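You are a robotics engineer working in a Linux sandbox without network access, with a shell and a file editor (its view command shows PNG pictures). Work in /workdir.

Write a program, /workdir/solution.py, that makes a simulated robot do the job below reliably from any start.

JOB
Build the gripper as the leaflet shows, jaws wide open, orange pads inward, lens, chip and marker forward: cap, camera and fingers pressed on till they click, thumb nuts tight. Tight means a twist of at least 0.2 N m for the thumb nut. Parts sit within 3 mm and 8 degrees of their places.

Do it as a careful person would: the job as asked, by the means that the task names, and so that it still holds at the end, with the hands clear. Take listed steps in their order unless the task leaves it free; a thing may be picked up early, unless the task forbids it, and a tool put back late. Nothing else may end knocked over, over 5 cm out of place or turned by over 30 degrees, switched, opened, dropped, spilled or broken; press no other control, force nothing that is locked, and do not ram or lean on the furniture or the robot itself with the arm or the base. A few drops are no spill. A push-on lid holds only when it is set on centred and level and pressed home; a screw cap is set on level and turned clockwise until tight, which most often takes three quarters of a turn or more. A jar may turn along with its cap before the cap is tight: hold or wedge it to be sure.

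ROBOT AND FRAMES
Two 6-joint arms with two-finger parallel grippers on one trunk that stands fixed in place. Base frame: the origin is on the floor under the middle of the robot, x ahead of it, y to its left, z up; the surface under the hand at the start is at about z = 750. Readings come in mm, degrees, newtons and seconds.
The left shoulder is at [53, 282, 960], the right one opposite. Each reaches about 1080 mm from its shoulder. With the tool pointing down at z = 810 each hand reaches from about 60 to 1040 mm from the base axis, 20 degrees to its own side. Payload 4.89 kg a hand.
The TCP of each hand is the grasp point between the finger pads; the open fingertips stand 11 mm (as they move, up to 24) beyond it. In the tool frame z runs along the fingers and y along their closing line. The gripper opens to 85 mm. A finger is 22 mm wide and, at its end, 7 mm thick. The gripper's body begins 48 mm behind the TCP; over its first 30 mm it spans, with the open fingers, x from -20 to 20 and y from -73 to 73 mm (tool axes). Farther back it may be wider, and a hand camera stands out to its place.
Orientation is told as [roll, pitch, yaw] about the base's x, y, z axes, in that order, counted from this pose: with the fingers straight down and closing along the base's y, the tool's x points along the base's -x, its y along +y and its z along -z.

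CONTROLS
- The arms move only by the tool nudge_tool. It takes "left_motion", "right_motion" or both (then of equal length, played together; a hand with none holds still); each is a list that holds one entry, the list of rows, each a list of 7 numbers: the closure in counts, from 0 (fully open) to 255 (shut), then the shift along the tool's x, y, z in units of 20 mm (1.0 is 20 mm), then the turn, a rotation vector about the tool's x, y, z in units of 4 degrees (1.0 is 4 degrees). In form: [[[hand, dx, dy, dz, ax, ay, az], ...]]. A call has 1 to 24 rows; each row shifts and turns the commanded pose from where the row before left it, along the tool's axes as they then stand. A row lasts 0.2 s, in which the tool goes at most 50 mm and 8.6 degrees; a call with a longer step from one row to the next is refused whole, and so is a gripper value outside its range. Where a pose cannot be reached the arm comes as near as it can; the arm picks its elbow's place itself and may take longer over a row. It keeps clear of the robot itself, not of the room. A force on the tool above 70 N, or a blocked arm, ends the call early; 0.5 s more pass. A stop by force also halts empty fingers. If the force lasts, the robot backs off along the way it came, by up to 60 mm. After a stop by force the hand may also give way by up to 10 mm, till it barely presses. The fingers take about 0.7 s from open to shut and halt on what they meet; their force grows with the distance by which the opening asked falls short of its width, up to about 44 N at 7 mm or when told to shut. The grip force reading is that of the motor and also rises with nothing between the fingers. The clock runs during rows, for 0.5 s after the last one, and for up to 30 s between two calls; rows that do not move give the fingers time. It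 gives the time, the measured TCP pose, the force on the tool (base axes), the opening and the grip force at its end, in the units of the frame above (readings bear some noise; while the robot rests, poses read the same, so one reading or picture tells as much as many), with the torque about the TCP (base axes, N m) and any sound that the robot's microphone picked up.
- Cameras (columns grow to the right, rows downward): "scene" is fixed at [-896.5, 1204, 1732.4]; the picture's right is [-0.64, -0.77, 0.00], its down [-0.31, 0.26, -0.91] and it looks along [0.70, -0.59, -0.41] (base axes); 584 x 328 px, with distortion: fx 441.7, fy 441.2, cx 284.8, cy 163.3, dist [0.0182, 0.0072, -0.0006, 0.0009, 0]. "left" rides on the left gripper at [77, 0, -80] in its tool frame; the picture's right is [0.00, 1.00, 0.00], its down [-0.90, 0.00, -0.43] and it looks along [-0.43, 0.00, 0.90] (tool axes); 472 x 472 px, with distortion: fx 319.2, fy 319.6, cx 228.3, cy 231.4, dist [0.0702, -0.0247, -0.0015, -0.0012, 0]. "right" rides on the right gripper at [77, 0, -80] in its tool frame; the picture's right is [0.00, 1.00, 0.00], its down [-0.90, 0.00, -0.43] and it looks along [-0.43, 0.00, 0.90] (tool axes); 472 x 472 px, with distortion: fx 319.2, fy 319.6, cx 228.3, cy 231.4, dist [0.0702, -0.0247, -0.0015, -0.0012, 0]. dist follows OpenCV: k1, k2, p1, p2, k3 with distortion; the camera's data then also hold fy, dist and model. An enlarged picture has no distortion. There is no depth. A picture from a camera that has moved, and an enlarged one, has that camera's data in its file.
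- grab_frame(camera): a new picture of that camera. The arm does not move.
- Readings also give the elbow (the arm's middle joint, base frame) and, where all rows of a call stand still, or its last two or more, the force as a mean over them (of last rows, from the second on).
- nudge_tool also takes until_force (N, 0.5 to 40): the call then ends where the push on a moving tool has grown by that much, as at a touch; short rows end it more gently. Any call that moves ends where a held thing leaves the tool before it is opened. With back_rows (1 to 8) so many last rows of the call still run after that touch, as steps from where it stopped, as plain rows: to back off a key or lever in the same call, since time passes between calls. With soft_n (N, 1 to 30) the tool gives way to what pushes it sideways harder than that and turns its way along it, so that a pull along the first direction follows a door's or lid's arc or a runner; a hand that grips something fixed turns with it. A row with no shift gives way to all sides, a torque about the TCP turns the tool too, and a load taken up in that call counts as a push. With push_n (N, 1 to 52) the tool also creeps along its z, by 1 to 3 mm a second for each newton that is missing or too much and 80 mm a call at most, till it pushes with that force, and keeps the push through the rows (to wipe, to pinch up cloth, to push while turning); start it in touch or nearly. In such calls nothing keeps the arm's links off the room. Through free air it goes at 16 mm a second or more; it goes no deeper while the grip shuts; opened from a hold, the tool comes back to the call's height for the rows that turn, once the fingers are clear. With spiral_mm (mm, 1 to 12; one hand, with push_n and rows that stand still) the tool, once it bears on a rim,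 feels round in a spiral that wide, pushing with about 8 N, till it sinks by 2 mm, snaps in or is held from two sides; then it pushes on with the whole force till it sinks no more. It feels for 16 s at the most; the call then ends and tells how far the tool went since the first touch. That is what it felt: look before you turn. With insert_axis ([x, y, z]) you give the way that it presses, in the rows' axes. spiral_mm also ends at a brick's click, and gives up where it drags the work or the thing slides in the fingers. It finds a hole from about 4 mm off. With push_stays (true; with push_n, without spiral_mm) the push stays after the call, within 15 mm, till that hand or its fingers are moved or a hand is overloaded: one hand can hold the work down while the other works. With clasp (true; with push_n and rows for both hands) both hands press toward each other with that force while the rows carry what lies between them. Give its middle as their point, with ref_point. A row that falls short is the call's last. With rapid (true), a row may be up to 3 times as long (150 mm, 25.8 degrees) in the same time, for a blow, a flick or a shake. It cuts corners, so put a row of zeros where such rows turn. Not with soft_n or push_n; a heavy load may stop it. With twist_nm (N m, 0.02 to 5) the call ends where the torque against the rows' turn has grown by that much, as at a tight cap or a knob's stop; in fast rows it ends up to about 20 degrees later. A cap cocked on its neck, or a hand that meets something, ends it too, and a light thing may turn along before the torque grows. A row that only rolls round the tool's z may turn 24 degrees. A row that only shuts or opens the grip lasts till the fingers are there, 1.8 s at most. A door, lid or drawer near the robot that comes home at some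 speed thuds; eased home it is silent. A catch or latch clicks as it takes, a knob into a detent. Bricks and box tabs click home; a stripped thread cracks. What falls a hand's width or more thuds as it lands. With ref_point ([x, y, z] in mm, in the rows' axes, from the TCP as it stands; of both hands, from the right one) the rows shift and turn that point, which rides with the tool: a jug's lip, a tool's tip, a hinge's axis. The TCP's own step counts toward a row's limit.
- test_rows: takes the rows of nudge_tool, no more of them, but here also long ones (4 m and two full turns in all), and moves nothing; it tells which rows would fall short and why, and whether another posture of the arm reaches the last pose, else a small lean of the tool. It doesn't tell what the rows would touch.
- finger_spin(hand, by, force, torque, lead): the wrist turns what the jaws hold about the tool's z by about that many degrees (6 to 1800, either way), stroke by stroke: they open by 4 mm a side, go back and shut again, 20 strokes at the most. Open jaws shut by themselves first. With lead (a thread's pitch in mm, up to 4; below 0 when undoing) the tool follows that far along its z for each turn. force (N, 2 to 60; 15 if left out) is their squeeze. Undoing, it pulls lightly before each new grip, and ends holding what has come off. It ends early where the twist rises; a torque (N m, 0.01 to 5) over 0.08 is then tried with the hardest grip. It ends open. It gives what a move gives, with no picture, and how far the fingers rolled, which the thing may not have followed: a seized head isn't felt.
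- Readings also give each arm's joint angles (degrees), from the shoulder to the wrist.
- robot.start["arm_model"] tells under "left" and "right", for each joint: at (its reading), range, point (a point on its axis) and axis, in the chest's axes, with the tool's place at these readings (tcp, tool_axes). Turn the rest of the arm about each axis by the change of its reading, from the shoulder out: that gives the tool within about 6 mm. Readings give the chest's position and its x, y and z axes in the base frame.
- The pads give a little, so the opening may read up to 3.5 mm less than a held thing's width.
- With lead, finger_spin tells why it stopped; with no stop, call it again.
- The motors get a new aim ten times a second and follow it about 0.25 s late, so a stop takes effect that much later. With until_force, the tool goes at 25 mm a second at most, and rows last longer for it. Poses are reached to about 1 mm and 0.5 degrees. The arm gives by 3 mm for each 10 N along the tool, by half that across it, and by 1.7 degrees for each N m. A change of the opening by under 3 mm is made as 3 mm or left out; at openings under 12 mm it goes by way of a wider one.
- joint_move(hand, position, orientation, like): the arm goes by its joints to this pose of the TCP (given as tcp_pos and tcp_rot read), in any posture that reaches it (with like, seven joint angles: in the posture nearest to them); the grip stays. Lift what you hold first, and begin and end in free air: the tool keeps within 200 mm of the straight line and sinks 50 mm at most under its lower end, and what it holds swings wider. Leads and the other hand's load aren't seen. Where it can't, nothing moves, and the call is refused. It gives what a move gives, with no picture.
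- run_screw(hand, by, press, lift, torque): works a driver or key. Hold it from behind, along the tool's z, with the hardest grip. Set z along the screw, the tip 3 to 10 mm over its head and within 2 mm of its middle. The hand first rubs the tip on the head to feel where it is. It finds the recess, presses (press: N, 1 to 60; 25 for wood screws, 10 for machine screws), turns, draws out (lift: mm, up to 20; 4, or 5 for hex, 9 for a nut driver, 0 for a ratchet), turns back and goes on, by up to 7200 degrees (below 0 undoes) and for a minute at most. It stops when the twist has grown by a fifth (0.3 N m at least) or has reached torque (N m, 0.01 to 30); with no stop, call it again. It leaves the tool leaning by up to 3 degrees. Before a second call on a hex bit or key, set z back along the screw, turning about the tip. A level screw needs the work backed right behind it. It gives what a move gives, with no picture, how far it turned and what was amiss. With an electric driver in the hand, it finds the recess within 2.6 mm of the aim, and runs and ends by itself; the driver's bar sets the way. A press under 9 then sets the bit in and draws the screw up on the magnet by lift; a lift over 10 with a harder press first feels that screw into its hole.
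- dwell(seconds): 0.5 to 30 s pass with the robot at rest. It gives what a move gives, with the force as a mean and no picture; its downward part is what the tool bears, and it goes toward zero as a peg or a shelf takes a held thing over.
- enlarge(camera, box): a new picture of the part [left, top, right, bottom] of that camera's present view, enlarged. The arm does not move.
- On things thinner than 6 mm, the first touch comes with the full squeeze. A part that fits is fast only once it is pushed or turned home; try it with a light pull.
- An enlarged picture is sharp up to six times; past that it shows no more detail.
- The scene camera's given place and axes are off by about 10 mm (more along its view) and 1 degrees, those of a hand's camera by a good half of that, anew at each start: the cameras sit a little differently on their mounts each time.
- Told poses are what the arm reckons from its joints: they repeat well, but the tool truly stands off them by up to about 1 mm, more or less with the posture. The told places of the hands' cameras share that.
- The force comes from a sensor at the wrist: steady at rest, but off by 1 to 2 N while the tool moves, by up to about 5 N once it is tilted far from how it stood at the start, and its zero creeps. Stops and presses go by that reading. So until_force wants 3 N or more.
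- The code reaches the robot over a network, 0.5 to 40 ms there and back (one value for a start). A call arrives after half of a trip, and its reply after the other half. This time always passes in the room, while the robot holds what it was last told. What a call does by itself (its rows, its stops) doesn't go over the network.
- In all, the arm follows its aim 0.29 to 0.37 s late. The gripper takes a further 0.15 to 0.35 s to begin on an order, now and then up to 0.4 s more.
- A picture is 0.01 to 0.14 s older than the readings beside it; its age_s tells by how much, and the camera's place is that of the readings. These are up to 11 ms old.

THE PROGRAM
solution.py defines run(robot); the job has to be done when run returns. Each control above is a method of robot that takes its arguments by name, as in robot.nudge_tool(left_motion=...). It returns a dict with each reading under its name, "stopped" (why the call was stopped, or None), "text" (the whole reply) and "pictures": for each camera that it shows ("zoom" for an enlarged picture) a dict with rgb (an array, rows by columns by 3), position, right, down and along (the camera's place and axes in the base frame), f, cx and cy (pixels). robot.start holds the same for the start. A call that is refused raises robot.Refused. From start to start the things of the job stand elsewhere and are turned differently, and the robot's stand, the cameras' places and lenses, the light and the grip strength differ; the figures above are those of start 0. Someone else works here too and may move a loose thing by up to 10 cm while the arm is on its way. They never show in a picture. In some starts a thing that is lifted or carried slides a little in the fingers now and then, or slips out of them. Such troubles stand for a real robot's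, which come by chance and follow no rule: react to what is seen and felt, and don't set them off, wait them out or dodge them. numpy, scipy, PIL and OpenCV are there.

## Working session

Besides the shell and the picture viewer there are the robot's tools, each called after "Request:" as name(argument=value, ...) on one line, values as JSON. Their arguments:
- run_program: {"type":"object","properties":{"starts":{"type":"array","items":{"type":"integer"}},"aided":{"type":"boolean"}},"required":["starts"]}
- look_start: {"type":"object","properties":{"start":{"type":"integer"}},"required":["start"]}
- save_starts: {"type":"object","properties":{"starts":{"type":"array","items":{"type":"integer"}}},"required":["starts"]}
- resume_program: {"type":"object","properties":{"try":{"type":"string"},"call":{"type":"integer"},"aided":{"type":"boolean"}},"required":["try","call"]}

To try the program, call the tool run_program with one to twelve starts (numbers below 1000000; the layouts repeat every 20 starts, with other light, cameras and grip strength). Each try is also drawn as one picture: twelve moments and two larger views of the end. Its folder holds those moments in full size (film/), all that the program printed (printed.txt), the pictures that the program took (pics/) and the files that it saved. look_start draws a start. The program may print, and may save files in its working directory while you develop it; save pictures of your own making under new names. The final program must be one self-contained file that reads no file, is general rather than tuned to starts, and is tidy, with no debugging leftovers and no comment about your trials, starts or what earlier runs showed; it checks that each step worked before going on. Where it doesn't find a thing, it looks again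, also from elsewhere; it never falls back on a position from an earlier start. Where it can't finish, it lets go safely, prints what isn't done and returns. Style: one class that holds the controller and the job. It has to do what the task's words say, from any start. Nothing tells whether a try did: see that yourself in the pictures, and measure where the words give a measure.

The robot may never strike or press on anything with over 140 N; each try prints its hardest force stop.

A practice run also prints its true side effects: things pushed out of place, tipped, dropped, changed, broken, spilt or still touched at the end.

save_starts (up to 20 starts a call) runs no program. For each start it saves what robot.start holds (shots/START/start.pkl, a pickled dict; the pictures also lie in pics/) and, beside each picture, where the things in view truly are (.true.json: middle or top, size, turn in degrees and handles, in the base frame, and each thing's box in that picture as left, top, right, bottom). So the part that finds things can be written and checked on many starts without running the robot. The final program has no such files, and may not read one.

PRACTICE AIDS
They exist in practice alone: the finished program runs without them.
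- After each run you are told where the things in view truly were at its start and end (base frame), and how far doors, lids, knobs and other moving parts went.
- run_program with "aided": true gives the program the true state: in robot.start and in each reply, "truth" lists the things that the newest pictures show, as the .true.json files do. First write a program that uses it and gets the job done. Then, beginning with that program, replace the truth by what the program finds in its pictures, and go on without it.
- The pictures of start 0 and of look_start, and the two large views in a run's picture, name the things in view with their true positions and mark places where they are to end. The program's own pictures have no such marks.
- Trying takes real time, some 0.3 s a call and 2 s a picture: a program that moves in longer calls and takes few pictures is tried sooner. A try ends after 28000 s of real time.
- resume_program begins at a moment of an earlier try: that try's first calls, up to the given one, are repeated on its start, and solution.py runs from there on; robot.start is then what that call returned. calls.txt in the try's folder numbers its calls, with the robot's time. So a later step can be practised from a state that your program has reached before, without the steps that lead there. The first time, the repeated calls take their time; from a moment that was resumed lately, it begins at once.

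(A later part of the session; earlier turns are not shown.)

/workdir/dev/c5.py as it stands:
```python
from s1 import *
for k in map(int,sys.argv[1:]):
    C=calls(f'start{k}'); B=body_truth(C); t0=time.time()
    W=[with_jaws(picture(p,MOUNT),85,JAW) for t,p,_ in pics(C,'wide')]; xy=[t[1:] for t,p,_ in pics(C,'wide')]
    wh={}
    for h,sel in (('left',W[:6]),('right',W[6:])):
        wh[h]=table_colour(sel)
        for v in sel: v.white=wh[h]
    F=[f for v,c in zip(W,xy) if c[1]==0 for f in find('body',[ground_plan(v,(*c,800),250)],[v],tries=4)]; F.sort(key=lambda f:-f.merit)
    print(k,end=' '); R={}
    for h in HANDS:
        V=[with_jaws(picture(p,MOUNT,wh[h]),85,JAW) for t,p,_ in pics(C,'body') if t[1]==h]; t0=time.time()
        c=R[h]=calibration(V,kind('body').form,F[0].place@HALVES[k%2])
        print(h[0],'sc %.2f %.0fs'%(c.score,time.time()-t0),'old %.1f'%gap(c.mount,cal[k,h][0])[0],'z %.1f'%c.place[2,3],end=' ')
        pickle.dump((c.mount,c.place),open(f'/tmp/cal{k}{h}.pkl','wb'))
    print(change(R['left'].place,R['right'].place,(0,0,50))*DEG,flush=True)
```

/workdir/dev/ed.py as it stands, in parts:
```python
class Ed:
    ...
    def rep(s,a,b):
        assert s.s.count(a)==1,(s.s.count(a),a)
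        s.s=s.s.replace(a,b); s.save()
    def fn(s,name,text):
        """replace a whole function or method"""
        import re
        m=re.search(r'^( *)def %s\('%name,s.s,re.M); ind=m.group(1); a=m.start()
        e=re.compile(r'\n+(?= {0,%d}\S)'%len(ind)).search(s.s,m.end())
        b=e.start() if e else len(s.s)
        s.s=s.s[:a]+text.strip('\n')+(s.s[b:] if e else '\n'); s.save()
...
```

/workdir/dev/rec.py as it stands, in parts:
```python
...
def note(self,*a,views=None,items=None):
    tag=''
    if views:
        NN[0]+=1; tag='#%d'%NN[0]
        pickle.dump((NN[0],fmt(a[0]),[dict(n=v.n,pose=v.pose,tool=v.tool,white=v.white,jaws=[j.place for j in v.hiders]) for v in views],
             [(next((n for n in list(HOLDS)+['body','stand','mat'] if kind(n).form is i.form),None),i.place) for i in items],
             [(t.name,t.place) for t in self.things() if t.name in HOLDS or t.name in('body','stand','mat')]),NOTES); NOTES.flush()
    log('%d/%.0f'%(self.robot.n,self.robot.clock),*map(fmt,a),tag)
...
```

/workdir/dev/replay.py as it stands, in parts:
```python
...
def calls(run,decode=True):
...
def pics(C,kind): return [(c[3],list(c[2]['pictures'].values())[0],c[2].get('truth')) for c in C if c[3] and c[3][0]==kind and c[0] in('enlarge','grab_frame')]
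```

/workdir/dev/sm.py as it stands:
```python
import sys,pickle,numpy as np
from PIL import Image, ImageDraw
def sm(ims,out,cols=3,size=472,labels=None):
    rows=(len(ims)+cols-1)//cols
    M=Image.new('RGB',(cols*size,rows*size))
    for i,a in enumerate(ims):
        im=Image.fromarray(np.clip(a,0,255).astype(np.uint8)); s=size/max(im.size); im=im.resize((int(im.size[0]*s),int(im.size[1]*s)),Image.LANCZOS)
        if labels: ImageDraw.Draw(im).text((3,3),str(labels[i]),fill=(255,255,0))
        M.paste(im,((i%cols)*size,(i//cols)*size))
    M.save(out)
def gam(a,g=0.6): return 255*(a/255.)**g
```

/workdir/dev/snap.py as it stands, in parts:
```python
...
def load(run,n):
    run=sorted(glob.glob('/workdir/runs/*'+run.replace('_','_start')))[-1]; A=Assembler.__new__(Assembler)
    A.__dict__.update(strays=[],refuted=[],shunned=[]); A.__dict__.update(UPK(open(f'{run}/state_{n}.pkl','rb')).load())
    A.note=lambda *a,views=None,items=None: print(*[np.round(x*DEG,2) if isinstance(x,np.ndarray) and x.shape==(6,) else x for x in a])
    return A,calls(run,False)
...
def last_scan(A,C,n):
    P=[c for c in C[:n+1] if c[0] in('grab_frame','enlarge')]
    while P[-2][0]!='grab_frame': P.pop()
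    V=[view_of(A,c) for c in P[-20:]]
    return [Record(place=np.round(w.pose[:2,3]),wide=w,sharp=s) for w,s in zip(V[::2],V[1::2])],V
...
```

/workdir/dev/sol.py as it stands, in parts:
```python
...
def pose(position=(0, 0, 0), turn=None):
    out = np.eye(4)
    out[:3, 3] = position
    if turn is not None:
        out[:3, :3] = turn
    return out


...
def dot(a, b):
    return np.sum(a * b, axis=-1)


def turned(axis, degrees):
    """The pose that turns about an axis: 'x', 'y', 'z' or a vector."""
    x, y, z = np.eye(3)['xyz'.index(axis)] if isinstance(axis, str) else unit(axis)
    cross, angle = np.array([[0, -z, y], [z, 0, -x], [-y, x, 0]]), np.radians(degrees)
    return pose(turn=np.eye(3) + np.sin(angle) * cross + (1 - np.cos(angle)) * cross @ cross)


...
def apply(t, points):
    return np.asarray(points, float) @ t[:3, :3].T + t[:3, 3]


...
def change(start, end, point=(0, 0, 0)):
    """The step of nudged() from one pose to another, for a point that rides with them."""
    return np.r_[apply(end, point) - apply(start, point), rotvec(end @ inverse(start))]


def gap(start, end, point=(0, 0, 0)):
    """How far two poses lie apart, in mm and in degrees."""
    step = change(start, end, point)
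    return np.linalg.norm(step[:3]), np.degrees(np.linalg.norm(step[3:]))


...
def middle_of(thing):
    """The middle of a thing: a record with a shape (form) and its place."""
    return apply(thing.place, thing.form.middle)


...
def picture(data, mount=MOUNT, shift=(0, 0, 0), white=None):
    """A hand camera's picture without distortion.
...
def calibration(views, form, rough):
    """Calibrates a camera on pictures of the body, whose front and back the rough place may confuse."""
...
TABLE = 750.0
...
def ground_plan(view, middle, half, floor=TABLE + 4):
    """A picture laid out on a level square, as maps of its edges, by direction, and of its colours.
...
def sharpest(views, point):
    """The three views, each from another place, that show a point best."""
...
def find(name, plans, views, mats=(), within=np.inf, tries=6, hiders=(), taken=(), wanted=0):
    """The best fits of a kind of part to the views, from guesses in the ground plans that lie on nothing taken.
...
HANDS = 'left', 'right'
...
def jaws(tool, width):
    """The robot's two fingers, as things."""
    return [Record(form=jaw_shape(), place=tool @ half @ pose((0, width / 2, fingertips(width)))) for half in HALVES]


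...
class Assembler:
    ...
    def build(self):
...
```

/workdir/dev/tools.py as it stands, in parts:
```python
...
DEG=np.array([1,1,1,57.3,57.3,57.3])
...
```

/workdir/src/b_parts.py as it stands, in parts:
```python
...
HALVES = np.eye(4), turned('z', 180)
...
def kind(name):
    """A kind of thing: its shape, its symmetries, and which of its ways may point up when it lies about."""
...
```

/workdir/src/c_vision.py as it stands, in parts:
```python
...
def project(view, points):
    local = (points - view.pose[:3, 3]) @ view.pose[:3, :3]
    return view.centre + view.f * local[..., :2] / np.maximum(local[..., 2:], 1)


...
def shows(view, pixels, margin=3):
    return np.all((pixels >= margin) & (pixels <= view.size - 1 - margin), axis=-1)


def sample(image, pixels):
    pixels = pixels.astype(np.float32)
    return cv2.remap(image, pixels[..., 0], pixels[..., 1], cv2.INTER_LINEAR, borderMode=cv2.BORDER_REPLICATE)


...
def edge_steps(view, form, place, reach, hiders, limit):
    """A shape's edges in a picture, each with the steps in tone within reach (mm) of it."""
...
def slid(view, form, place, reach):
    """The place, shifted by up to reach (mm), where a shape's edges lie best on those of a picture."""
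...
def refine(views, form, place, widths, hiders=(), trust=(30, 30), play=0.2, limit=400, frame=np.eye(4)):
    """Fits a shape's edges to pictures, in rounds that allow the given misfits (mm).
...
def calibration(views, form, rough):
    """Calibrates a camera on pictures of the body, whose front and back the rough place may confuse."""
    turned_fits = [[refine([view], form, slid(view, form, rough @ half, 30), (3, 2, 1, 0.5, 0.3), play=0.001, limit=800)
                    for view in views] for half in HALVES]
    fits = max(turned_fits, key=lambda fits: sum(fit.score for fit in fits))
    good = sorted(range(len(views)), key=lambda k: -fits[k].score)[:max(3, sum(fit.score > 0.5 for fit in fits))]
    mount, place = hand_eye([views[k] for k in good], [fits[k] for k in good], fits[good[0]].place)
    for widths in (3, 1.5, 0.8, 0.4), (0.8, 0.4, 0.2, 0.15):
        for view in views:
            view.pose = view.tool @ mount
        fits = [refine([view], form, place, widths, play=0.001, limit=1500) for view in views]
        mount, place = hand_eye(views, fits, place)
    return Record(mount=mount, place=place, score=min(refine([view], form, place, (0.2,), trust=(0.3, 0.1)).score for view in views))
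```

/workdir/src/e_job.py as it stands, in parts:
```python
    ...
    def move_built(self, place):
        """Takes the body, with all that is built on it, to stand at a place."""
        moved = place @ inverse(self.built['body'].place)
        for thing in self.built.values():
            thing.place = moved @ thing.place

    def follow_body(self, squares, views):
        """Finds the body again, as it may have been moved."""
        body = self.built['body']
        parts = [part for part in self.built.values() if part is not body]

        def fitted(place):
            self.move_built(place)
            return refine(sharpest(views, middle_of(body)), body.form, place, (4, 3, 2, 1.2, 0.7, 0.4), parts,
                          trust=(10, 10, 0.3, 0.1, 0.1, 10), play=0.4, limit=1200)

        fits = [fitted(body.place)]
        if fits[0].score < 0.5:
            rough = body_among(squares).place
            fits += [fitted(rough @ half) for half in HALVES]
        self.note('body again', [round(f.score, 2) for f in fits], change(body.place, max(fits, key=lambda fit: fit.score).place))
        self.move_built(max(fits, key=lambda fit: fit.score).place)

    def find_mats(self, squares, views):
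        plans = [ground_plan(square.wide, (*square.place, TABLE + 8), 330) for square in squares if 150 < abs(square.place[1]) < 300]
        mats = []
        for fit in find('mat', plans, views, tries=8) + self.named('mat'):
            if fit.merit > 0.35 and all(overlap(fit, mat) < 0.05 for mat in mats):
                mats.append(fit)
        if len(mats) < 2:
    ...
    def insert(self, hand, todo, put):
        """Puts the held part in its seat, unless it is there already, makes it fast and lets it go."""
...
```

```bash
cd /workdir && cat src/a_geom.py; cat dev/rec.py dev/h_steps.py dev/stat.py dev/snap.py dev/build.py dev/vn.py dev/txt.py
```

```text
"""Builds the rack-and-pinion gripper of the leaflet with two arms.

Every part has a small solid model. The hand cameras find the parts by fitting the
models' edges and colours to their pictures, and the same models serve to choose
grasps, to keep the hands clear of the room and to check each finished step.
Lengths are in mm and angles in degrees; poses are 4 x 4 matrices.
"""
from collections import Counter
from functools import lru_cache
from itertools import combinations, product
from types import SimpleNamespace as Record

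import cv2
import numpy as np
from scipy.optimize import least_squares
from scipy.spatial import ConvexHull, cKDTree
from scipy.spatial.transform import Rotation

UP = np.array([0.0, 0.0, 1.0])


# ------------------------------------------------------------------ poses

def pose(position=(0, 0, 0), turn=None):
    out = np.eye(4)
    out[:3, 3] = position
    if turn is not None:
        out[:3, :3] = turn
    return out


def unit(v):
    v = np.asarray(v, float)
    return v / (np.linalg.norm(v, axis=-1, keepdims=True) + 1e-12)


def dot(a, b):
    return np.sum(a * b, axis=-1)


def turned(axis, degrees):
    """The pose that turns about an axis: 'x', 'y', 'z' or a vector."""
    x, y, z = np.eye(3)['xyz'.index(axis)] if isinstance(axis, str) else unit(axis)
    cross, angle = np.array([[0, -z, y], [z, 0, -x], [-y, x, 0]]), np.radians(degrees)
    return pose(turn=np.eye(3) + np.sin(angle) * cross + (1 - np.cos(angle)) * cross @ cross)


def aligning(start, end):
    """The least turn that takes one direction to another."""
    start, end = unit(start), unit(end)
    axis = np.cross(start, end)
    if np.linalg.norm(axis) < 1e-6:
        axis = np.cross(start, np.roll(start, 1) + [0.0, 0.0, 1e-9])
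    return turned(axis, angle(start, end))


def angle(a, b):
    return np.degrees(np.arccos(np.clip(dot(unit(a), unit(b)), -1, 1)))


def inverse(t):
    return np.linalg.inv(t)


def apply(t, points):
    return np.asarray(points, float) @ t[:3, :3].T + t[:3, 3]


def rotvec(t):
    return Rotation.from_matrix(t[:3, :3]).as_rotvec()


def nudged(t, step, about=None):
    """A pose after a shift and a turn (radians) in the outer axes, about a point."""
    about = t[:3, 3] if about is None else about
    turn = turned(step[3:], np.degrees(np.linalg.norm(step[3:])))
    return pose(about + step[:3]) @ turn @ pose(-about) @ t


def change(start, end, point=(0, 0, 0)):
    """The step of nudged() from one pose to another, for a point that rides with them."""
    return np.r_[apply(end, point) - apply(start, point), rotvec(end @ inverse(start))]


def gap(start, end, point=(0, 0, 0)):
    """How far two poses lie apart, in mm and in degrees."""
    step = change(start, end, point)
    return np.linalg.norm(step[:3]), np.degrees(np.linalg.norm(step[3:]))


def lifted(t, height):
    return pose(UP * height) @ t


# ------------------------------------------------------------------ shapes

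def solid(corners, colour=None, bevel=0.0):
    """A convex piece of a shape."""
    corners = np.asarray(corners, float)
    hull = ConvexHull(corners)
    _, first, face = np.unique(np.round(hull.equations, 5) + 0.0, axis=0, return_index=True, return_inverse=True)
    normals = hull.equations[:, :3]
    edges = [(*corners[np.delete(hull.simplices[i], k)], normals[i], normals[j])
             for i, neighbours in enumerate(hull.neighbors) for k, j in enumerate(neighbours)
             if i < j and face.flat[i] != face.flat[j]]
    return Record(corners=corners, colour=colour, bevel=bevel, planes=hull.equations[first],
                  triangles=corners[hull.simplices], normals=normals, edges=edges)


def prism(outline, z0, z1, colour=None, bevel=0.0, at=np.eye(4)):
    return solid(apply(at, [(x, y, z) for x, y in outline for z in (z0, z1)]), colour, bevel)


def box(x0, x1, y0, y1, z0, z1, colour=None, bevel=0.0, at=np.eye(4)):
    return prism([(x0, y0), (x1, y0), (x1, y1), (x0, y1)], z0, z1, colour, bevel, at)


def ring(radius, sides):
    angles = np.arange(sides) * 2 * np.pi / sides
    return radius * np.c_[np.cos(angles), np.sin(angles)]


def rod(radius, z0, z1, colour=None, bevel=0.0, at=np.eye(4)):
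    return prism(ring(radius, 36 if radius > 5 else 20), z0, z1, colour, bevel, at)


def peg(radius, z0, z1, colour, at=np.eye(4)):
    """A rod with a tapered end."""
    levels = (radius, z0), (radius, z1 - 1.3), (radius - 1.1, z1)
    return solid(apply(at, [(*p, z) for r, z in levels for p in ring(r, 20)]), colour)


def shape(solids, holes=(), spacing=1.0):
    """A rigid thing, made of solids less holes, with points along its edges and on its faces."""
    pieces = list(solids) + list(holes)
    corners = np.vstack([piece.corners for piece in solids])
    middle = (corners.min(0) + corners.max(0)) / 2
    form = Record(pieces=pieces, count=len(solids), planes=np.vstack([piece.planes for piece in pieces]),
                  starts=np.cumsum([0] + [len(piece.planes) for piece in pieces[:-1]]), spacing=spacing,
                  corners=corners, middle=middle, radius=np.linalg.norm(corners - middle, axis=1).max())
    form.edges = edge_points(form)
    form.faces = face_points(form)
    return form


def middle_of(thing):
    """The middle of a thing: a record with a shape (form) and its place."""
    return apply(thing.place, thing.form.middle)


def depths(form, points):
    return np.maximum.reduceat(points @ form.planes[:, :3].T + form.planes[:, 3], form.starts, axis=1)


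def distance(form, points):
    """At least how far the points lie outside a shape's solids (negative: inside)."""
    return depths(form, points)[:, :form.count].min(1)


def owner(form, points):
    """The number of the last solid that holds each point, or -1."""
    inside = depths(form, points) < 0
    last = (inside[:, :form.count] * np.arange(1, form.count + 1)).max(1) - 1
    return np.where(inside[:, form.count:].any(1), -1, last)


def edge_points(form):
    """Points on the creases of a shape and on the seams between its colours."""
    rows = []
    for number, piece in enumerate(form.pieces):
        for a, b, n1, n2 in piece.edges:
            count = max(1, round(np.linalg.norm(b - a) / form.spacing))
            rest = np.r_[unit(b - a), n1, n2, piece.bevel, number >= form.count]
            rows.append(np.c_[a + np.outer((np.arange(count) + 0.5) / count, b - a), np.tile(rest, (count, 1))])
    point, tangent, n1, n2, bevel, hole = np.split(np.vstack(rows), [3, 6, 9, 12, 13], axis=1)
    cosine = dot(n1, n2)[:, None]
    off1, off2 = unit(n1 - cosine * n2), unit(n2 - cosine * n1)
    around = np.array([owner(form, point + 0.04 * (i * off1 + j * off2)) for j in (-1, 1) for i in (-1, 1)]).T
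    filled = around >= 0
    count = filled.sum(1)
    colours = np.unique([str(piece.colour) for piece in form.pieces], return_inverse=True)[1][around]
    seam = (count == 2) & (np.where(filled, colours, -1).max(1) != np.where(filled, colours, 99).min(1))
    on_first = filled[:, 0] & filled[:, 2] | filled[:, 1] & filled[:, 3]
    flat = np.where(on_first[:, None], n1, n2) * np.where(filled[:, :1], 1, -1)
    odd = np.where(count == 1, filled.argmax(1), filled.argmin(1))
    sense = np.where(count == 1, 1, -1)
    n1 = np.where(seam[:, None], flat, n1 * (sense * np.where(odd % 2 == 0, 1, -1))[:, None])
    n2 = np.where(seam[:, None], flat, n2 * (sense * np.where(odd < 2, 1, -1))[:, None])
    smooth = (cosine[:, 0] > 0.94) & ~seam
    keep = np.flatnonzero(np.where(smooth, (count == 1) & (hole[:, 0] == 0), (count % 2 == 1) | seam))
    keep = keep[np.sort(np.unique(np.round(point[keep] / (0.3 * form.spacing)), axis=0, return_index=True)[1])]
    return Record(point=point[keep], tangent=tangent[keep], n1=n1[keep], n2=n2[keep], convex=count[keep] == 1,
                  smooth=smooth[keep], bevel=(bevel[:, 0] * ((count == 1) & ~smooth))[keep])


def face_points(form):
    """Points spread over the outside of a shape, with their normals and colours."""
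    triangles = np.vstack([piece.triangles for piece in form.pieces[:form.count]])
    normals = np.vstack([piece.normals for piece in form.pieces[:form.count]])
    sides = triangles[:, 1:] - triangles[:, :1]
    areas = np.cumsum(np.linalg.norm(np.cross(sides[:, 0], sides[:, 1]), axis=1)) / 2
    index = np.arange(int(areas[-1] / (2 * form.spacing) ** 2))
    which = np.searchsorted(areas, (index + 0.5) * areas[-1] / len(index))
    shares = np.outer(index, [0.7548777, 0.5698403]) % 1
    shares = np.where(shares.sum(1, keepdims=True) > 1, 1 - shares, shares)
    point, normal = triangles[which, 0] + np.einsum('nk,nki->ni', shares, sides[which]), normals[which]
    inner = owner(form, point - 0.02 * normal)
    keep = (inner >= 0) & (owner(form, point + 0.02 * normal) < 0)
    colour = np.array([str(piece.colour) for piece in form.pieces])[inner[keep]]
    return Record(point=point[keep], normal=normal[keep], colour=colour)


def hides(form, points, eye):
    """Which of the points a shape hides from the eye, all in its own frame."""
    height = points @ form.planes[:, :3].T + form.planes[:, 3]
    rate = form.planes[:, :3] @ eye + form.planes[:, 3] - height
    crossing = -height / np.where(np.abs(rate) < 1e-9, 1e-9, rate)
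    enter = np.maximum.reduceat(np.where(rate <= -1e-9, crossing, 0), form.starts, axis=1).clip(0)
    leave = np.minimum.reduceat(np.where(rate > -1e-9, crossing, 1), form.starts, axis=1).clip(max=1)
    n = form.count
    hit = leave[:, :n] > enter[:, :n] + 1e-4
    for k in range(n, len(form.pieces)):
        hit &= (enter[:, k, None] > enter[:, :n] + 1e-3) | (leave[:, k, None] < leave[:, :n] - 1e-3)
    return hit.any(1)


def thinned(index, limit):
    return index if len(index) <= limit else index[np.linspace(0, len(index) - 1, limit).astype(int)]


def edges_from(form, eye, limit):
    """The edge points that the eye sees, the way across each, and how much it is rounded off."""
    edges = form.edges
    ray = unit(eye - edges.point)
    face1, face2 = dot(ray, edges.n1), dot(ray, edges.n2)
    outline = edges.convex & (face1 * face2 <= 0)
    index = thinned(np.flatnonzero(outline | (~edges.smooth & (np.minimum(face1, face2) > 0))), limit)
    outward = unit(edges.n1[index] + edges.n2[index])
    seen = ~hides(form, edges.point[index] + 0.1 * outward, eye)
    index, outward = index[seen], outward[seen]
    across = unit(np.cross(edges.tangent[index], ray[index]))
    across *= np.where(dot(across, outward) < 0, -1, 1)[:, None]
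    bevel = edges.bevel[index, None]
    axis = edges.point[index] - bevel * outward / dot(outward, edges.n1[index])[:, None]
    points = axis + bevel * np.where(outline[index, None], across, outward)
    return points, across, np.where(outline[index], 0.05, 0.1 + 0.4 * bevel[:, 0])


def faces_from(form, eye, limit):
    """The face points that the eye sees, and their colours."""
    faces = form.faces
    index = thinned(np.flatnonzero(dot(unit(eye - faces.point), faces.normal) > 0.3), limit)
    index = index[~hides(form, faces.point[index] + 0.1 * faces.normal[index], eye)]
    return faces.point[index], faces.colour[index]


import pickle, time, traceback, os
class Rec:
    """records all replies for offline replay"""
    def __init__(s,robot):
        s._r=robot; s.start=robot.start; s.Refused=robot.Refused; s.f=open('calls.pkl','wb'); s.n=0; s.tag=None; s.truth=robot.start.get('truth'); s._put('start',{},robot.start); s.clock=0
    def _put(s,name,kw,r):
        r=dict(r); pics={}
        for k,p in (r.get('pictures') or {}).items():
            p=dict(p); p['rgb']=cv2.imencode('.png',p['rgb'])[1]; pics[k]=p
        r['pictures']=pics; pickle.dump((name,kw,r,s.tag),s.f); s.f.flush()
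    def __getattr__(s,name):
        def f(**kw):
            r=getattr(s._r,name)(**kw); s.n+=1; s._put(name,kw,r); s.clock=r.get('clock',s.clock)
            if r.get('truth') is not None: s.truth=r['truth']
            if r.get('stopped') and 'until_force' not in kw: log('   STOP',name,r['stopped'])
            return r
        return f
LOG=open('log.txt','w'); NOTES=open('notes.pkl','wb')
np.set_printoptions(precision=2,suppress=True,linewidth=200)
def log(*a): print(*a,file=LOG,flush=True)
def fmt(x):
    if isinstance(x,np.ndarray) and x.shape==(6,): return str(x*[1,1,1,57.3,57.3,57.3]).replace('  ',' ')
    if isinstance(x,(float,np.floating)): return '%.2f'%x
    if isinstance(x,list): return '['+' '.join(map(fmt,x))+']'
    return str(x).replace('\n',' | ')
NN=[0]
def note(self,*a,views=None,items=None):
    tag=''
    if views:
        NN[0]+=1; tag='#%d'%NN[0]
        pickle.dump((NN[0],fmt(a[0]),[dict(n=v.n,pose=v.pose,tool=v.tool,white=v.white,jaws=[j.place for j in v.hiders]) for v in views],
             [(next((n for n in list(HOLDS)+['body','stand','mat'] if kind(n).form is i.form),None),i.place) for i in items],
             [(t.name,t.place) for t in self.things() if t.name in HOLDS or t.name in('body','stand','mat')]),NOTES); NOTES.flush()
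    log('%d/%.0f'%(self.robot.n,self.robot.clock),*map(fmt,a),tag)
Assembler.note=note
_look=Assembler.look
def look(self,*a,**k):
    v=_look(self,*a,**k); v.n=self.robot.n; return v
Assembler.look=look
FORMS={}
def forms():
    if not FORMS:
        FORMS.update({n:kind(n).form for n in list(HOLDS)+['body','stand','mat']}); FORMS['rails']=rails_shape()
    return FORMS
class PK(pickle.Pickler):
    def persistent_id(s,o):
        if isinstance(o,Record): return next((n for n,f in forms().items() if f is o),None)
class UPK(pickle.Unpickler):
    def persistent_load(s,n): return forms()[n]
def snapshot(A):
    d={k:v for k,v in A.__dict__.items() if k not in('robot',)}; d['reply']={k:v for k,v in A.reply.items() if k!='pictures'}
    d['arms']={h:Record(**{**a.__dict__,'lens':{**a.lens,'rgb':np.zeros((472,0,0))}}) for h,a in A.arms.items()}
    with open('state_%d.pkl'%A.robot.n,'wb') as f: PK(f).dump(d)
_locate=Assembler.locate
def locate(self,*a,**k):
    snapshot(self); log('@%d'%self.robot.n); return _locate(self,*a,**k)
Assembler.locate=locate
ONLY=()
def run(robot):
    R=Rec(robot); A=Assembler(R)
    try:
        A.prepare(0)
        for t in A.things(): log('  ',t.name,fmt(getattr(t,'merit',0.)),middle_of(t).round(),fmt(angle(t.place[:3,2],UP)),t.form.corners.max(0).round() if t.name=='leaflet' else '')
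        for todo in STEPS:
            if ONLY and todo.name not in ONLY: continue
            log('=====',todo.label,R.n,R.clock,'cpu %.0f'%time.process_time())
            try: A.install(todo)
            except (LookupError,RuntimeError): log(traceback.format_exc()[-500:]); break
    except Exception:
        log(traceback.format_exc()[-900:])
    print('done',R.clock)
import sys,re,glob,numpy as np
run=sys.argv[1]
for f in sorted(glob.glob('/workdir/runs/%s_*/log.txt'%run)):
    k=f.split('start')[1].split('/')[0]; step=''
    for l in open(f):
        l=l.rstrip()
        if l.startswith('====='): step=' '.join(l.split()[1:-4])
        m=re.search(r' (load|CHECK [a-z ]+?|base|carrier|pregrasp) (\d\.\d\d) \[([^\]]*)\]',l)
        if m:
            s=float(m[2]); v=np.array(m[3].split(),float); t=m[1].split()[0]
            lim={'load':(.4,2,3),'CHECK':(.45,1.2,2),'base':(.55,1.2,.6),'carrier':(.5,1.2,1.5),'pregrasp':(.45,1.5,2)}[t]
            if s<lim[0] or np.linalg.norm(v[:3])>lim[1] or np.linalg.norm(v[3:])>lim[2]: print(k,step,'|',l[:120])
from tools import *
import time
FORMS={n:kind(n).form for n in list(HOLDS)+['body','stand','mat']}; FORMS['rails']=rails_shape()
class UPK(pickle.Unpickler):
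    def persistent_load(s,n): return FORMS[n]
def load(run,n):
    run=sorted(glob.glob('/workdir/runs/*'+run.replace('_','_start')))[-1]; A=Assembler.__new__(Assembler)
    A.__dict__.update(strays=[],refuted=[],shunned=[]); A.__dict__.update(UPK(open(f'{run}/state_{n}.pkl','rb')).load())
    A.note=lambda *a,views=None,items=None: print(*[np.round(x*DEG,2) if isinstance(x,np.ndarray) and x.shape==(6,) else x for x in a])
    return A,calls(run,False)
def view_of(A,c):
    h=c[1]['camera']; p=dict(list(c[2]['pictures'].values())[0]); p['rgb']=cv2.imdecode(p['rgb'],1); a=A.arms[h]
    v=picture(p,a.mount,a.shift,a.white); v.hand=h; v.hiders=jaws(v.tool,c[2].get(h+'_gripper_width',85)); return v
def last_scan(A,C,n):
    P=[c for c in C[:n+1] if c[0] in('grab_frame','enlarge')]
    while P[-2][0]!='grab_frame': P.pop()
    V=[view_of(A,c) for c in P[-20:]]
    return [Record(place=np.round(w.pose[:2,3]),wide=w,sharp=s) for w,s in zip(V[::2],V[1::2])],V
if __name__=='__main__':
    for run,n in (('016_201',713),('016_205',573),('016_206',611)):
        A,C=load(run,n); S,V=last_scan(A,C,n); true=A.built['body'].place.copy()
        for d,yaw in ((0,0),(4,1),(12,0),(70,25)):
            A.move_built(pose((d,-d/2,0))@true@turned('z',yaw)); t0=time.time(); A.follow_body(S,V); print('   ->',d,change(true,A.built['body'].place)*DEG,'%.1fs'%(time.time()-t0))
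        A.move_built(true); A.find_mats(S,V); t0=time.time(); A.take_stock(S,V); print('%.1fs'%(time.time()-t0))
import sys,glob
src=''.join(open(f).read() for f in sorted(glob.glob('/workdir/src/*.py')))
open('/workdir/dev/sol.py','w').write(src)
for h in sys.argv[1:]: src+='\n\n'+open('/workdir/dev/'+h+'.py').read()
open('/workdir/solution.py','w').write(src)
compile(src,'solution.py','exec')
from tools import *
from cl import mk
def notes(run):
    if 'runs/' not in run: run=sorted(glob.glob('/workdir/runs/*'+run))[-1]
    C=calls(run,False); out={}
    with open(run+'/notes.pkl','rb') as f:
        while True:
            try: n,what,V,items,things=pickle.load(f)
            except Exception: break
            out[n]=(what,V,items,things)
    def get(n):
        what,V,items,things=out[n]; R=lambda L:[Record(name=a,form=kind(a).form,place=p) for a,p in L]
        return Record(what=what,views=[mk(C,d) for d in V],items=R(items),things=R([t for t in things if t[0]!='mat']),mats=R([t for t in things if t[0]=='mat']))
    return get
def crop(v,form,place,size=300,pad=1.3,g=.6,hiders=()):
    c=project(v,apply(place,form.middle)); s=v.f/np.linalg.norm(v.pose[:3,3]-apply(place,form.middle)); r=min(max(form.radius,25)*s*pad,250); k=size/(2*r)
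    A=np.array([[k,0,size/2-k*c[0]],[0,k,size/2-k*c[1]]]); im=cv2.warpAffine(gam(v.rgb,g).astype(np.uint8),A,(size,size),flags=cv2.INTER_CUBIC)
    e=edge_steps(v,form,place,1,hiders,700)
    if e:
        for u,w in e.pixels@A[:,:2].T+A[:,2]: cv2.circle(im,(int(u*16),int(w*16)),11,(255,0,0),-1,cv2.LINE_AA,4)
    return im
if __name__=='__main__':
    ims=[];L=[]; cache={}
    for a in sys.argv[1:]:
        run,*ns=a.split(':'); run=run.replace('_','_start') if '_' in run else 'start'+run; g=cache.get(run) or cache.setdefault(run,notes(run))
        for n in ns:
            N=g(int(n)); it=N.items[0]
            for v in N.views: ims.append(crop(v,it.form,it.place,330,hiders=[t for t in N.things if np.abs(t.place-it.place).max()>3 or t.name!=it.name])); L.append('%s #%s %s'%(run[-3:],n,N.what))
    sm(ims,'pics/a.png',min(6,len(ims)),330,L)
import sys
from replay import *
for a in sys.argv[1:]:
    run,*ns=a.split(':'); C=calls(run.replace('_','_start'),False)
    for n in ns:
        lo,_,hi=n.partition('-')
        for k in range(int(lo),int(hi or lo)+1):
            name,kw,r,_=C[k]; h='left' if 'left_motion' in kw else 'right' if 'right_motion' in kw else None
            if not h: print(run,k,name); continue
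            rows=np.array(kw[h+'_motion'][0]); o={a:b for a,b in kw.items() if 'motion' not in a}
            print(run,k,'%.1f'%r['clock'],h[0],len(rows),'rows g%d'%rows[0,0],o or '',r[h+'_tcp_pos'],r[h+'_tcp_rot'],'F',r[h+'_ft_force'],'w',r[h+'_gripper_width'],r[h+'_finger_force'],(r['stopped'] or '')[:150],r.get('heard') or '',*[('%s=%s'%(a,b))[:300] for a,b in r.items() if not a.startswith(('left_','right_','chest')) and a not in('clock','stopped','heard','text','pictures')])
```

```bash
cd /workdir && cat > dev/h_steps.py <<'EOF'
_install=Assembler.install
def install(self,todo):
    log('=====',todo.label,self.robot.n,self.robot.clock,'cpu %.0f'%time.process_time()); return _install(self,todo)
Assembler.install=install
def run(robot):
    R=Rec(robot); A=Assembler(R)
    try: A.build()
    except Exception:
        log(traceback.format_exc()[-1500:]); print('CRASH',traceback.format_exc()[-300:])
    import resource
    log('END',R.clock,'rss',resource.getrusage(resource.RUSAGE_SELF).ru_maxrss//1024); print('t',R.clock)
EOF
cat dev/tools.py | head -40; cat dev/replay.py; cat > dev/fb.py <<'EOF'
from snap import *
for run,n in (('016_201',713),('016_205',573),('016_206',611)):
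    A,C=load(run,n); S,V=last_scan(A,C,n); body=A.built['body']; true=body.place.copy(); print(run,list(A.built)[-1])
    fits=[fit for square in S if abs(square.place[1])<300 for fit in find('body',[ground_plan(square.wide,(*square.place,TABLE+50),250)],[square.wide],tries=4)]
    for f in sorted(fits,key=lambda f:-f.merit)[:8]: print('  %.2f'%f.merit,np.round(change(true,f.place)*DEG,1))
EOF
python3 dev/build.py && python3 dev/fb.py
```

```text
from replay import *
import sol
from sol import *
from scipy.spatial import cKDTree
DEG=np.array([1,1,1,57.3,57.3,57.3])
def overlay(view,items,hiders=(),up=2,g=0.7):
    im=cv2.resize(gam(view.rgb,g).astype(np.uint8),None,fx=up,fy=up,interpolation=cv2.INTER_CUBIC)
    for n,(form,place) in enumerate(items):
        e=edge_steps(view,form,place,1,hiders,3000)
        if e:
            for u,v in e.pixels: cv2.circle(im,(int(((u+.5)*up-.5)*16),int(((v+.5)*up-.5)*16)),14,[(255,0,0),(0,255,0),(255,0,255),(0,255,255)][n%4],-1,cv2.LINE_AA,4)
    return im
def NS(P): return Record(**P)
def dimfit(groups,make,P,widths,fixed=(),play=0.2,limit=600,hold=1e-2):
    """groups: [views, place, (hiders)]; per-view shifts; fits params"""
    names=[k for k in P if k not in fixed]; P=dict(P); nP=len(names)
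    shifts=[np.zeros((len(G[0]),3)) for G in groups]
    for width in widths:
        sh=make(NS(P)); pcs=sh.pieces; rows=[]
        for k,s in enumerate(pcs):
            for a,b,_,_ in s.edges:
                ia=np.argmin(np.linalg.norm(s.corners-a,axis=1)); ib=np.argmin(np.linalg.norm(s.corners-b,axis=1)); n=max(1,round(np.linalg.norm(b-a)/sh.spacing))
                for t in (np.arange(n)+.5)/n: rows.append((k,ia,ib,t,*(a+(b-a)*t)))
        rows=np.array(rows); off=np.cumsum([0]+[len(s.corners) for s in pcs]); rows=rows[cKDTree(rows[:,4:]).query(sh.edges.point)[1]]
        A=(off[rows[:,0].astype(int)]+rows[:,1]).astype(int);B=(off[rows[:,0].astype(int)]+rows[:,2]).astype(int);t=rows[:,3:4]
        C0=np.vstack([s.corners for s in pcs]); D=[]
        k1,k2=sol.edge_points,sol.face_points; sol.edge_points=sol.face_points=lambda f:None
        for k in names:
            dC=(np.vstack([s.corners for s in make(NS({**P,k:P[k]+0.01})).pieces])-C0)/0.01; D.append(dC[A]*(1-t)+dC[B]*t)
        sol.edge_points,sol.face_points=k1,k2
        D=np.array(D).reshape(nP,len(A),3); tree=cKDTree(sh.edges.point)
        HP=np.eye(nP)*.3; gP=np.zeros(nP); back=[]; sc=[]; info=np.zeros(nP)
        for G,S in zip(groups,shifts):
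            place=G[1]; c=apply(place,sh.middle); n=nP+6+3*len(G[0]); H=np.zeros((n,n)); g=np.zeros(n)
            for i,v in enumerate(G[0]):
                e=edge_steps(v,sh,place,2*width+.7,G[2] if len(G)>2 else (),limit)
                if not e: continue
                X=apply(place,e.points); r,w=matches(e,X+S[i],width); sc.append(matches(e,X+S[i],.25)[1].mean()); d=e.ways
                J=np.c_[np.einsum('kni,ni->nk',D[:,tree.query(e.points)[1]],d@place[:3,:3]),d,np.cross(X-c,d),d]
                w=w/(width**2+e.blur**2)*25/len(w); ix=np.r_[0:nP+6,nP+6+3*i:nP+9+3*i]
import sys,pickle,glob,numpy as np,cv2
sys.path.insert(0,'/workdir/dev')
from sm import sm,gam
np.set_printoptions(precision=2,suppress=True,linewidth=200)
def calls(run,decode=True):
    if 'runs/' not in run: run=sorted(glob.glob('/workdir/runs/*'+run))[-1]
    out=[]
    with open(run+'/calls.pkl','rb') as f:
        while True:
            try: c=pickle.load(f)
            except Exception: break
            if decode:
                for p in c[2]['pictures'].values(): p['rgb']=cv2.imdecode(p['rgb'],1)
            out.append(c)
    return out
def pics(C,kind): return [(c[3],list(c[2]['pictures'].values())[0],c[2].get('truth')) for c in C if c[3] and c[3][0]==kind and c[0] in('enlarge','grab_frame')]
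016_201 camera
  0.11 [-14.8 -10.1  -0.5  -0.   -0.3   0.5]
  0.11 [  -9.8  -10.1   -0.5   -0.4    0.  -179.5]
  0.10 [17.3 15.  -0.5 -0.  -0.3 -0.8]
  0.10 [-20.5 -13.3  -0.5  -0.   -0.3  -6.6]
  0.10 [  11.1   15.    -0.5   -0.4    0.  -174. ]
  0.10 [27.8 16.7 -0.5 -0.  -0.3  3.8]
  0.09 [-22.1  -4.1  -0.5  -0.   -0.3  -3.4]
  0.09 [  29.4    6.4   -0.5   -0.3   -0.2 -107.9]
016_205 rear nut
  0.11 [-15.   -6.7  -0.7   0.    0.1   1.6]
  0.11 [ 18.4   7.4  -0.6  -0.1   0.  176.8]
  0.10 [  -6.6  -23.1   -0.6    0.1   -0.  -162.9]
  0.10 [ -12.8   -7.    -0.6    0.1   -0.  -176.4]
  0.09 [-19.3  -3.2  -0.7   0.    0.1   2.2]
  0.09 [17.3  6.6 -0.6  0.   0.1  0.8]
  0.08 [24.3 -1.9 -0.6  0.   0.1 -6.8]
  0.08 [  28.    11.2   -0.6    0.1   -0.  -177.6]
016_206 camera
  0.11 [  30.1    7.4   -0.2   -0.    -0.1 -180. ]
  0.11 [ -17.3   -4.4   -0.2   -0.    -0.1 -179.5]
  0.10 [ 35.6  12.3  -0.2   0.    0.1 175.9]
  0.10 [-15.7  -5.3  -0.2   0.1  -0.    6.2]
  0.09 [ 20.1   8.8  -0.2   0.    0.1 175.1]
  0.09 [15.4  5.9 -0.2  0.1 -0.  -4.1]
  0.09 [22.5  3.  -0.2  0.1 -0.  12.6]
  0.08 [ 20.6   3.1  -0.2   0.1  -0.  -18.8]
```

```bash
cd /workdir && cat dev/ed.py && python3 - <<'EOF'
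import sys; sys.path.insert(0,'dev')
from ed import Ed
E=Ed('src/c_vision.py')
E.fn('slid','''def slid(view, form, place, shifts, hiders=()):
    """The place, moved by one of the shifts, where a shape's edges lie best on those of a picture, with a score."""
    edges = edge_steps(view, form, place, 0, hiders, 600)
    if edges is None:
        return Record(place=place, score=0.0)
    tone = cv2.GaussianBlur(view.tone.mean(2), (0, 0), 1.0)
    slopes, scores = np.dstack([cv2.Sobel(tone, cv2.CV_32F, 1 - k, k) / 8 for k in (0, 1)]), []
    for some in np.array_split(shifts, 31):
        pixels = project(view, apply(place, edges.points) + some[:, None])
        power = dot(sample(slopes, pixels), edges.normals) ** 2
        scores.extend(np.mean(shows(view, pixels) * power / (power + 0.015 ** 2), axis=1))
    return Record(place=pose(shifts[np.argmax(scores)]) @ place, score=max(scores))
''')
E.rep('''    turned_fits = [[refine([view], form, slid(view, form, rough @ half, 30), (3, 2, 1, 0.5, 0.3), play=0.001, limit=800)
                    for view in views] for half in HALVES]
''','''    shifts = np.mgrid[-30:31:2, -30:31:2, -30:31:7.5].reshape(3, -1).T
    starts = [[slid(view, form, rough @ half, shifts @ view.pose[:3, :3].T).place for view in views] for half in HALVES]
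    turned_fits = [[refine([view], form, place, (3, 2, 1, 0.5, 0.3), play=0.001, limit=800) for view, place in zip(views, places)]
                   for places in starts]
''')
E=Ed('src/e_job.py')
E.fn('follow_body','''    def follow_body(self, squares, views):
        """Finds the body again. If it is not where it was, it is sought all round that place."""
        body = self.built['body']
        was, parts = body.place, [part for part in self.built.values() if part is not body]
        above = min(squares, key=lambda square: np.linalg.norm(square.place - was[:2, 3])).wide

        def sought(place):
            self.move_built(place)
            return slid(above, body.form, place, np.mgrid[-120:121:3, -120:121:3, :1].reshape(3, -1).T, parts)

        def fitted(place):
            self.move_built(place)
            return refine(sharpest(views, middle_of(body)), body.form, place, (4, 3, 2, 1.2, 0.7, 0.4), parts,
                          trust=(10, 10, 0.3, 0.1, 0.1, 10), play=0.4, limit=1200)

        fits = [fitted(was)]
        if fits[0].score < 0.5:
            rough = sorted((sought(was @ turned('z', yaw)) for yaw in range(-48, 49, 3)), key=lambda fit: -fit.score)
            fits += [fitted(fit.place) for fit in rough[:6]]
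        best = max(fits, key=lambda fit: fit.score)
        self.note('body again', [round(f.score, 2) for f in fits], change(was, best.place))
        self.move_built(best.place if best.score > 0.35 else was)
''')
EOF
python3 dev/build.py && python3 dev/snap.py; python3 dev/c5.py 2>&1 | tail -5
```

```text
class Ed:
    def __init__(s,p): s.p='/workdir/'+p; s.s=open(s.p).read()
    def rep(s,a,b):
        assert s.s.count(a)==1,(s.s.count(a),a)
        s.s=s.s.replace(a,b); s.save()
    def fn(s,name,text):
        """replace a whole function or method"""
        import re
        m=re.search(r'^( *)def %s\('%name,s.s,re.M); ind=m.group(1); a=m.start()
        e=re.compile(r'\n+(?= {0,%d}\S)'%len(ind)).search(s.s,m.end())
        b=e.start() if e else len(s.s)
        s.s=s.s[:a]+text.strip('\n')+(s.s[b:] if e else '\n'); s.save()
    def save(s): open(s.p,'w').write(s.s)
body again [np.float64(0.58)] [ 0.06  0.65 -0.12 -0.01  0.01  0.07]
   -> 0 [ 0.06  0.65 -0.12 -0.01  0.01  0.07] 0.2s
body again [np.float64(0.57)] [-4.13  2.91 -0.05 -0.02  0.02 -1.06]
   -> 4 [-0.13  0.91 -0.05 -0.01  0.02 -0.06] 0.2s
body again [np.float64(0.29), np.float64(0.58), np.float64(0.57), np.float64(0.58), np.float64(0.21), np.float64(0.19), np.float64(0.22)] [-11.94   6.65  -0.12  -0.01   0.01   0.07]
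   -> 12 [ 0.06  0.65 -0.12 -0.01  0.01  0.07] 5.2s
body again [np.float64(0.11), np.float64(0.59), np.float64(0.59), np.float64(0.57), np.float64(0.19), np.float64(0.19), np.float64(0.19)] [-69.93  35.69  -0.11  -0.13   0.02 -24.91]
   -> 70 [ 0.07  0.69 -0.11 -0.01  0.01  0.09] 4.6s
stock fin60 tip61 tip58 fin42 | [(708, -335, 0.34), (648, -330, 0.52), (708, -197, 0.42), (745, 199, 0.3)]
5.7s
body again [np.float64(0.61)] [-0.22 -0.21 -0.16 -0.01 -0.01 -0.02]
   -> 0 [-0.22 -0.21 -0.16 -0.01 -0.01 -0.02] 0.2s
body again [np.float64(0.6)] [-4.25  1.74 -0.13 -0.01 -0.02 -1.05]
   -> 4 [-0.25 -0.26 -0.13 -0.01 -0.02 -0.05] 0.2s
body again [np.float64(0.19), np.float64(0.61), np.float64(0.61), np.float64(0.61), np.float64(0.59), np.float64(0.21), np.float64(0.6)] [-12.22   5.79  -0.16  -0.01  -0.01  -0.02]
   -> 12 [-0.22 -0.21 -0.16 -0.01 -0.01 -0.02] 5.9s
body again [np.float64(0.11), np.float64(0.61), np.float64(0.61), np.float64(0.6), np.float64(0.61), np.float64(0.18), np.float64(0.2)] [-70.23  34.77  -0.15   0.04  -0.03 -25.01]
   -> 70 [-0.23 -0.23 -0.15 -0.01 -0.02 -0.01] 6.0s
stock cam71 fin63 fin59 tip62 tip52 til45 car40 | [(493, -259, 0.38), (346, -217, 0.32), (666, 73, 0.3)]
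9.7s
body again [np.float64(0.62)] [ 0.21  0.92 -0.01  0.01 -0.01 -0.  ]
   -> 0 [ 0.21  0.92 -0.01  0.01 -0.01 -0.  ] 0.1s
body again [np.float64(0.56)] [-3.91  3.1   0.    0.01 -0.02 -1.14]
   -> 4 [ 0.09  1.1   0.    0.01 -0.02 -0.14] 0.1s
body again [np.float64(0.22), np.float64(0.62), np.float64(0.58), np.float64(0.6), np.float64(0.19), np.float64(0.19), np.float64(0.2)] [-11.79   6.92  -0.01   0.01  -0.01  -0.  ]
   -> 12 [ 0.21  0.92 -0.01  0.01 -0.01 -0.  ] 4.8s
body again [np.float64(0.09), np.float64(0.62), np.float64(0.62), np.float64(0.56), np.float64(0.26), np.float64(0.58), np.float64(0.23)] [-69.82  35.84  -0.01  -0.    -0.04 -25.02]
   -> 70 [ 0.18  0.84 -0.01  0.01 -0.01 -0.02] 5.0s
stock fin62 fin58 tip63 tip57 | [(333, -49, 0.31)]
5.1s
```

```bash
cd /workdir && cat dev/c5.py; cat dev/par.sh; python3 dev/c5.py 100 113 2>&1 | tail -5; python3 dev/build.py rec h_steps
```

```text
from s1 import *
for k in map(int,sys.argv[1:]):
    C=calls(f'start{k}'); B=body_truth(C); t0=time.time()
    W=[with_jaws(picture(p,MOUNT),85,JAW) for t,p,_ in pics(C,'wide')]; xy=[t[1:] for t,p,_ in pics(C,'wide')]
    wh={}
    for h,sel in (('left',W[:6]),('right',W[6:])):
        wh[h]=table_colour(sel)
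        for v in sel: v.white=wh[h]
    F=[f for v,c in zip(W,xy) if c[1]==0 for f in find('body',[ground_plan(v,(*c,800),250)],[v],tries=4)]; F.sort(key=lambda f:-f.merit)
    print(k,end=' '); R={}
    for h in HANDS:
        V=[with_jaws(picture(p,MOUNT,wh[h]),85,JAW) for t,p,_ in pics(C,'body') if t[1]==h]; t0=time.time()
        c=R[h]=calibration(V,kind('body').form,F[0].place@HALVES[k%2])
        print(h[0],'sc %.2f %.0fs'%(c.score,time.time()-t0),'old %.1f'%gap(c.mount,cal[k,h][0])[0],'z %.1f'%c.place[2,3],end=' ')
        pickle.dump((c.mount,c.place),open(f'/tmp/cal{k}{h}.pkl','wb'))
    print(change(R['left'].place,R['right'].place,(0,0,50))*DEG,flush=True)
export OMP_NUM_THREADS=1 OPENBLAS_NUM_THREADS=1; (python3 dev/$1.py $(seq 100 109) > /tmp/a.txt 2>&1 & python3 dev/$1.py $(seq 110 119) > /tmp/b.txt 2>&1; wait); cat /tmp/a.txt /tmp/b.txt
                  ~~~~~~~~~^^^^^^^^^^^^^^^^^^^^^^^^^^^^^^^^^^^^^^^^^^^^^^^^^^^^^^^^^^^^^^^^^^^^^^^^^
    return _nx.concatenate(arrs, 0, dtype=dtype, casting=casting)
           ~~~~~~~~~~~~~~~^^^^^^^^^^^^^^^^^^^^^^^^^^^^^^^^^^^^^^^
ValueError: need at least one array to concatenate
```

```bash
cd /workdir && python3 dev/c5.py 113 116 2>&1 | tail -5
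```

```text
                  ~~~~~~~~~^^^^^^^^^^^^^^^^^^^^^^^^^^^^^^^^^^^^^^^^^^^^^^^^^^^^^^^^^^^^^^^^^^^^^^^^^
    return _nx.concatenate(arrs, 0, dtype=dtype, casting=casting)
           ~~~~~~~~~~~~~~~^^^^^^^^^^^^^^^^^^^^^^^^^^^^^^^^^^^^^^^
ValueError: need at least one array to concatenate
```

```bash
cd /workdir && cat > dev/c6.py <<'EOF'
from tools import *
import time
for k in (113,116):
    C=calls(f'start{k}')
    for h in HANDS:
        V=[]
        for t,p,_ in pics(C,'body'):
            if t[1]==h:
                v=picture(p); v.hiders=jaws(v.tool,85); V.append(v)
        t0=time.time(); c=calibration(V,kind('body').form,pose((9,-6,0))@cal[k,h][1]@turned('z',183))
        print(k,h,'%.2f'%c.score,gap(c.mount,cal[k,h][0]),'%.1fs'%(time.time()-t0))
EOF
grep -n "cal *=" dev/*.py | head -3; sed -i 's/^import time/import time; cal=pickle.load(open("dev\/cal.pkl","rb"))/' dev/c6.py; python3 dev/c6.py
```

```text
dev/c2.py:2:cal=pickle.load(open('dev/cal.pkl','rb')); jaw=jaw_shape(); ims=[]
dev/c3.py:2:cal=pickle.load(open('dev/cal.pkl','rb'))
dev/c4.py:3:cal=pickle.load(open('dev/cal.pkl','rb'))Traceback (most recent call last):
  File "/workdir/dev/c6.py", line 10, in <module>
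    t0=time.time(); c=calibration(V,kind('body').form,pose((9,-6,0))@cal[k,h][1]@turned('z',183))
                      ~~~~~~~~~~~^^^^^^^^^^^^^^^^^^^^^^^^^^^^^^^^^^^^^^^^^^^^^^^^^^^^^^^^^^^^^^^^
  File "/workdir/dev/sol.py", line 639, in calibration
    mount, place = hand_eye([views[k] for k in good], [fits[k] for k in good], fits[good[0]].place)
                                                                                    ~~~~^^^
IndexError: list index out of range
```

```bash
cd /workdir && ls runs | tr '\n' ' '; ls -la runs/*start113 | head -20; df -h /workdir | tail -1
```

```text
002_start1 003_start0 004_start0 005_start0 006_start1 007_start1 007_start2 007_start3 007_start4 008_start1 009_start1 009_start2 009_start4 009_start7 010_start100 011_start101 011_start102 011_start103 011_start104 011_start105 011_start106 011_start107 011_start108 011_start109 011_start110 012_start111 012_start112 012_start113 012_start114 012_start115 012_start116 012_start117 012_start118 012_start119 013_start100 013_start101 013_start107 014_start102 014_start108 014_start109 014_start113 014_start116 014_start118 014_start119 015_start101 015_start109 016_start200 016_start201 016_start202 016_start203 016_start204 016_start205 016_start206 016_start207 016_start208 016_start209 runs/012_start113:
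total 15112
drwxr-xr-x  4 agent agent     4096 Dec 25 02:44 .
drwxr-xr-x 58 agent agent     4096 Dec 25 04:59 ..
-rw-r--r--  1 agent agent 14115909 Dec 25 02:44 calls.pkl
-rw-r--r--  1 agent agent     1719 Jan  1  1970 calls.txt
drwxr-xr-x  2 agent agent     4096 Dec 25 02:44 film
-rw-r--r--  1 agent agent  1293549 Jan  1  1970 film.png
-rw-r--r--  1 agent agent     3671 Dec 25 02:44 log.txt
drwxr-xr-x  2 agent agent     4096 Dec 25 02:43 pics
-rw-r--r--  1 agent agent        0 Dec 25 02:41 printed.txt
-rw-r--r--  1 agent agent    32901 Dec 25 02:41 solution.py

runs/014_start113:
total 25932
drwxr-xr-x  4 agent agent     4096 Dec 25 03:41 .
drwxr-xr-x 58 agent agent     4096 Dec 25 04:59 ..
-rw-r--r--  1 agent agent 25065051 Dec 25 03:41 calls.pkl
-rw-r--r--  1 agent agent     3792 Jan  1  1970 calls.txt
-rw-r--r--  1 agent agent    24241 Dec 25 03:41 close.pkl
/dev/vda        252G  4.3G   77G   6% /
```

```bash
cd /workdir && sed -i "s/calls(f'start{k}')/calls(f'012_start{k}')/" dev/c6.py && python3 dev/c6.py && python3 dev/build.py rec h_steps && tail -12 solution.py
```

```text
113 left 0.69 (np.float64(0.06779948343788554), np.float64(0.08425622268628077)) 4.8s
113 right 0.60 (np.float64(0.08478025364781645), np.float64(0.022204303877029187)) 4.9s
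116 left 0.70 (np.float64(0.0908018092987221), np.float64(0.017999520171868833)) 4.7s
116 right 0.70 (np.float64(0.1018942376852122), np.float64(0.021336634945120166)) 4.7s

_install=Assembler.install
def install(self,todo):
    log('=====',todo.label,self.robot.n,self.robot.clock,'cpu %.0f'%time.process_time()); return _install(self,todo)
Assembler.install=install
def run(robot):
    R=Rec(robot); A=Assembler(R)
    try: A.build()
    except Exception:
        log(traceback.format_exc()[-1500:]); print('CRASH',traceback.format_exc()[-300:])
    import resource
    log('END',R.clock,'rss',resource.getrusage(resource.RUSAGE_SELF).ru_maxrss//1024); print('t',R.clock)
```

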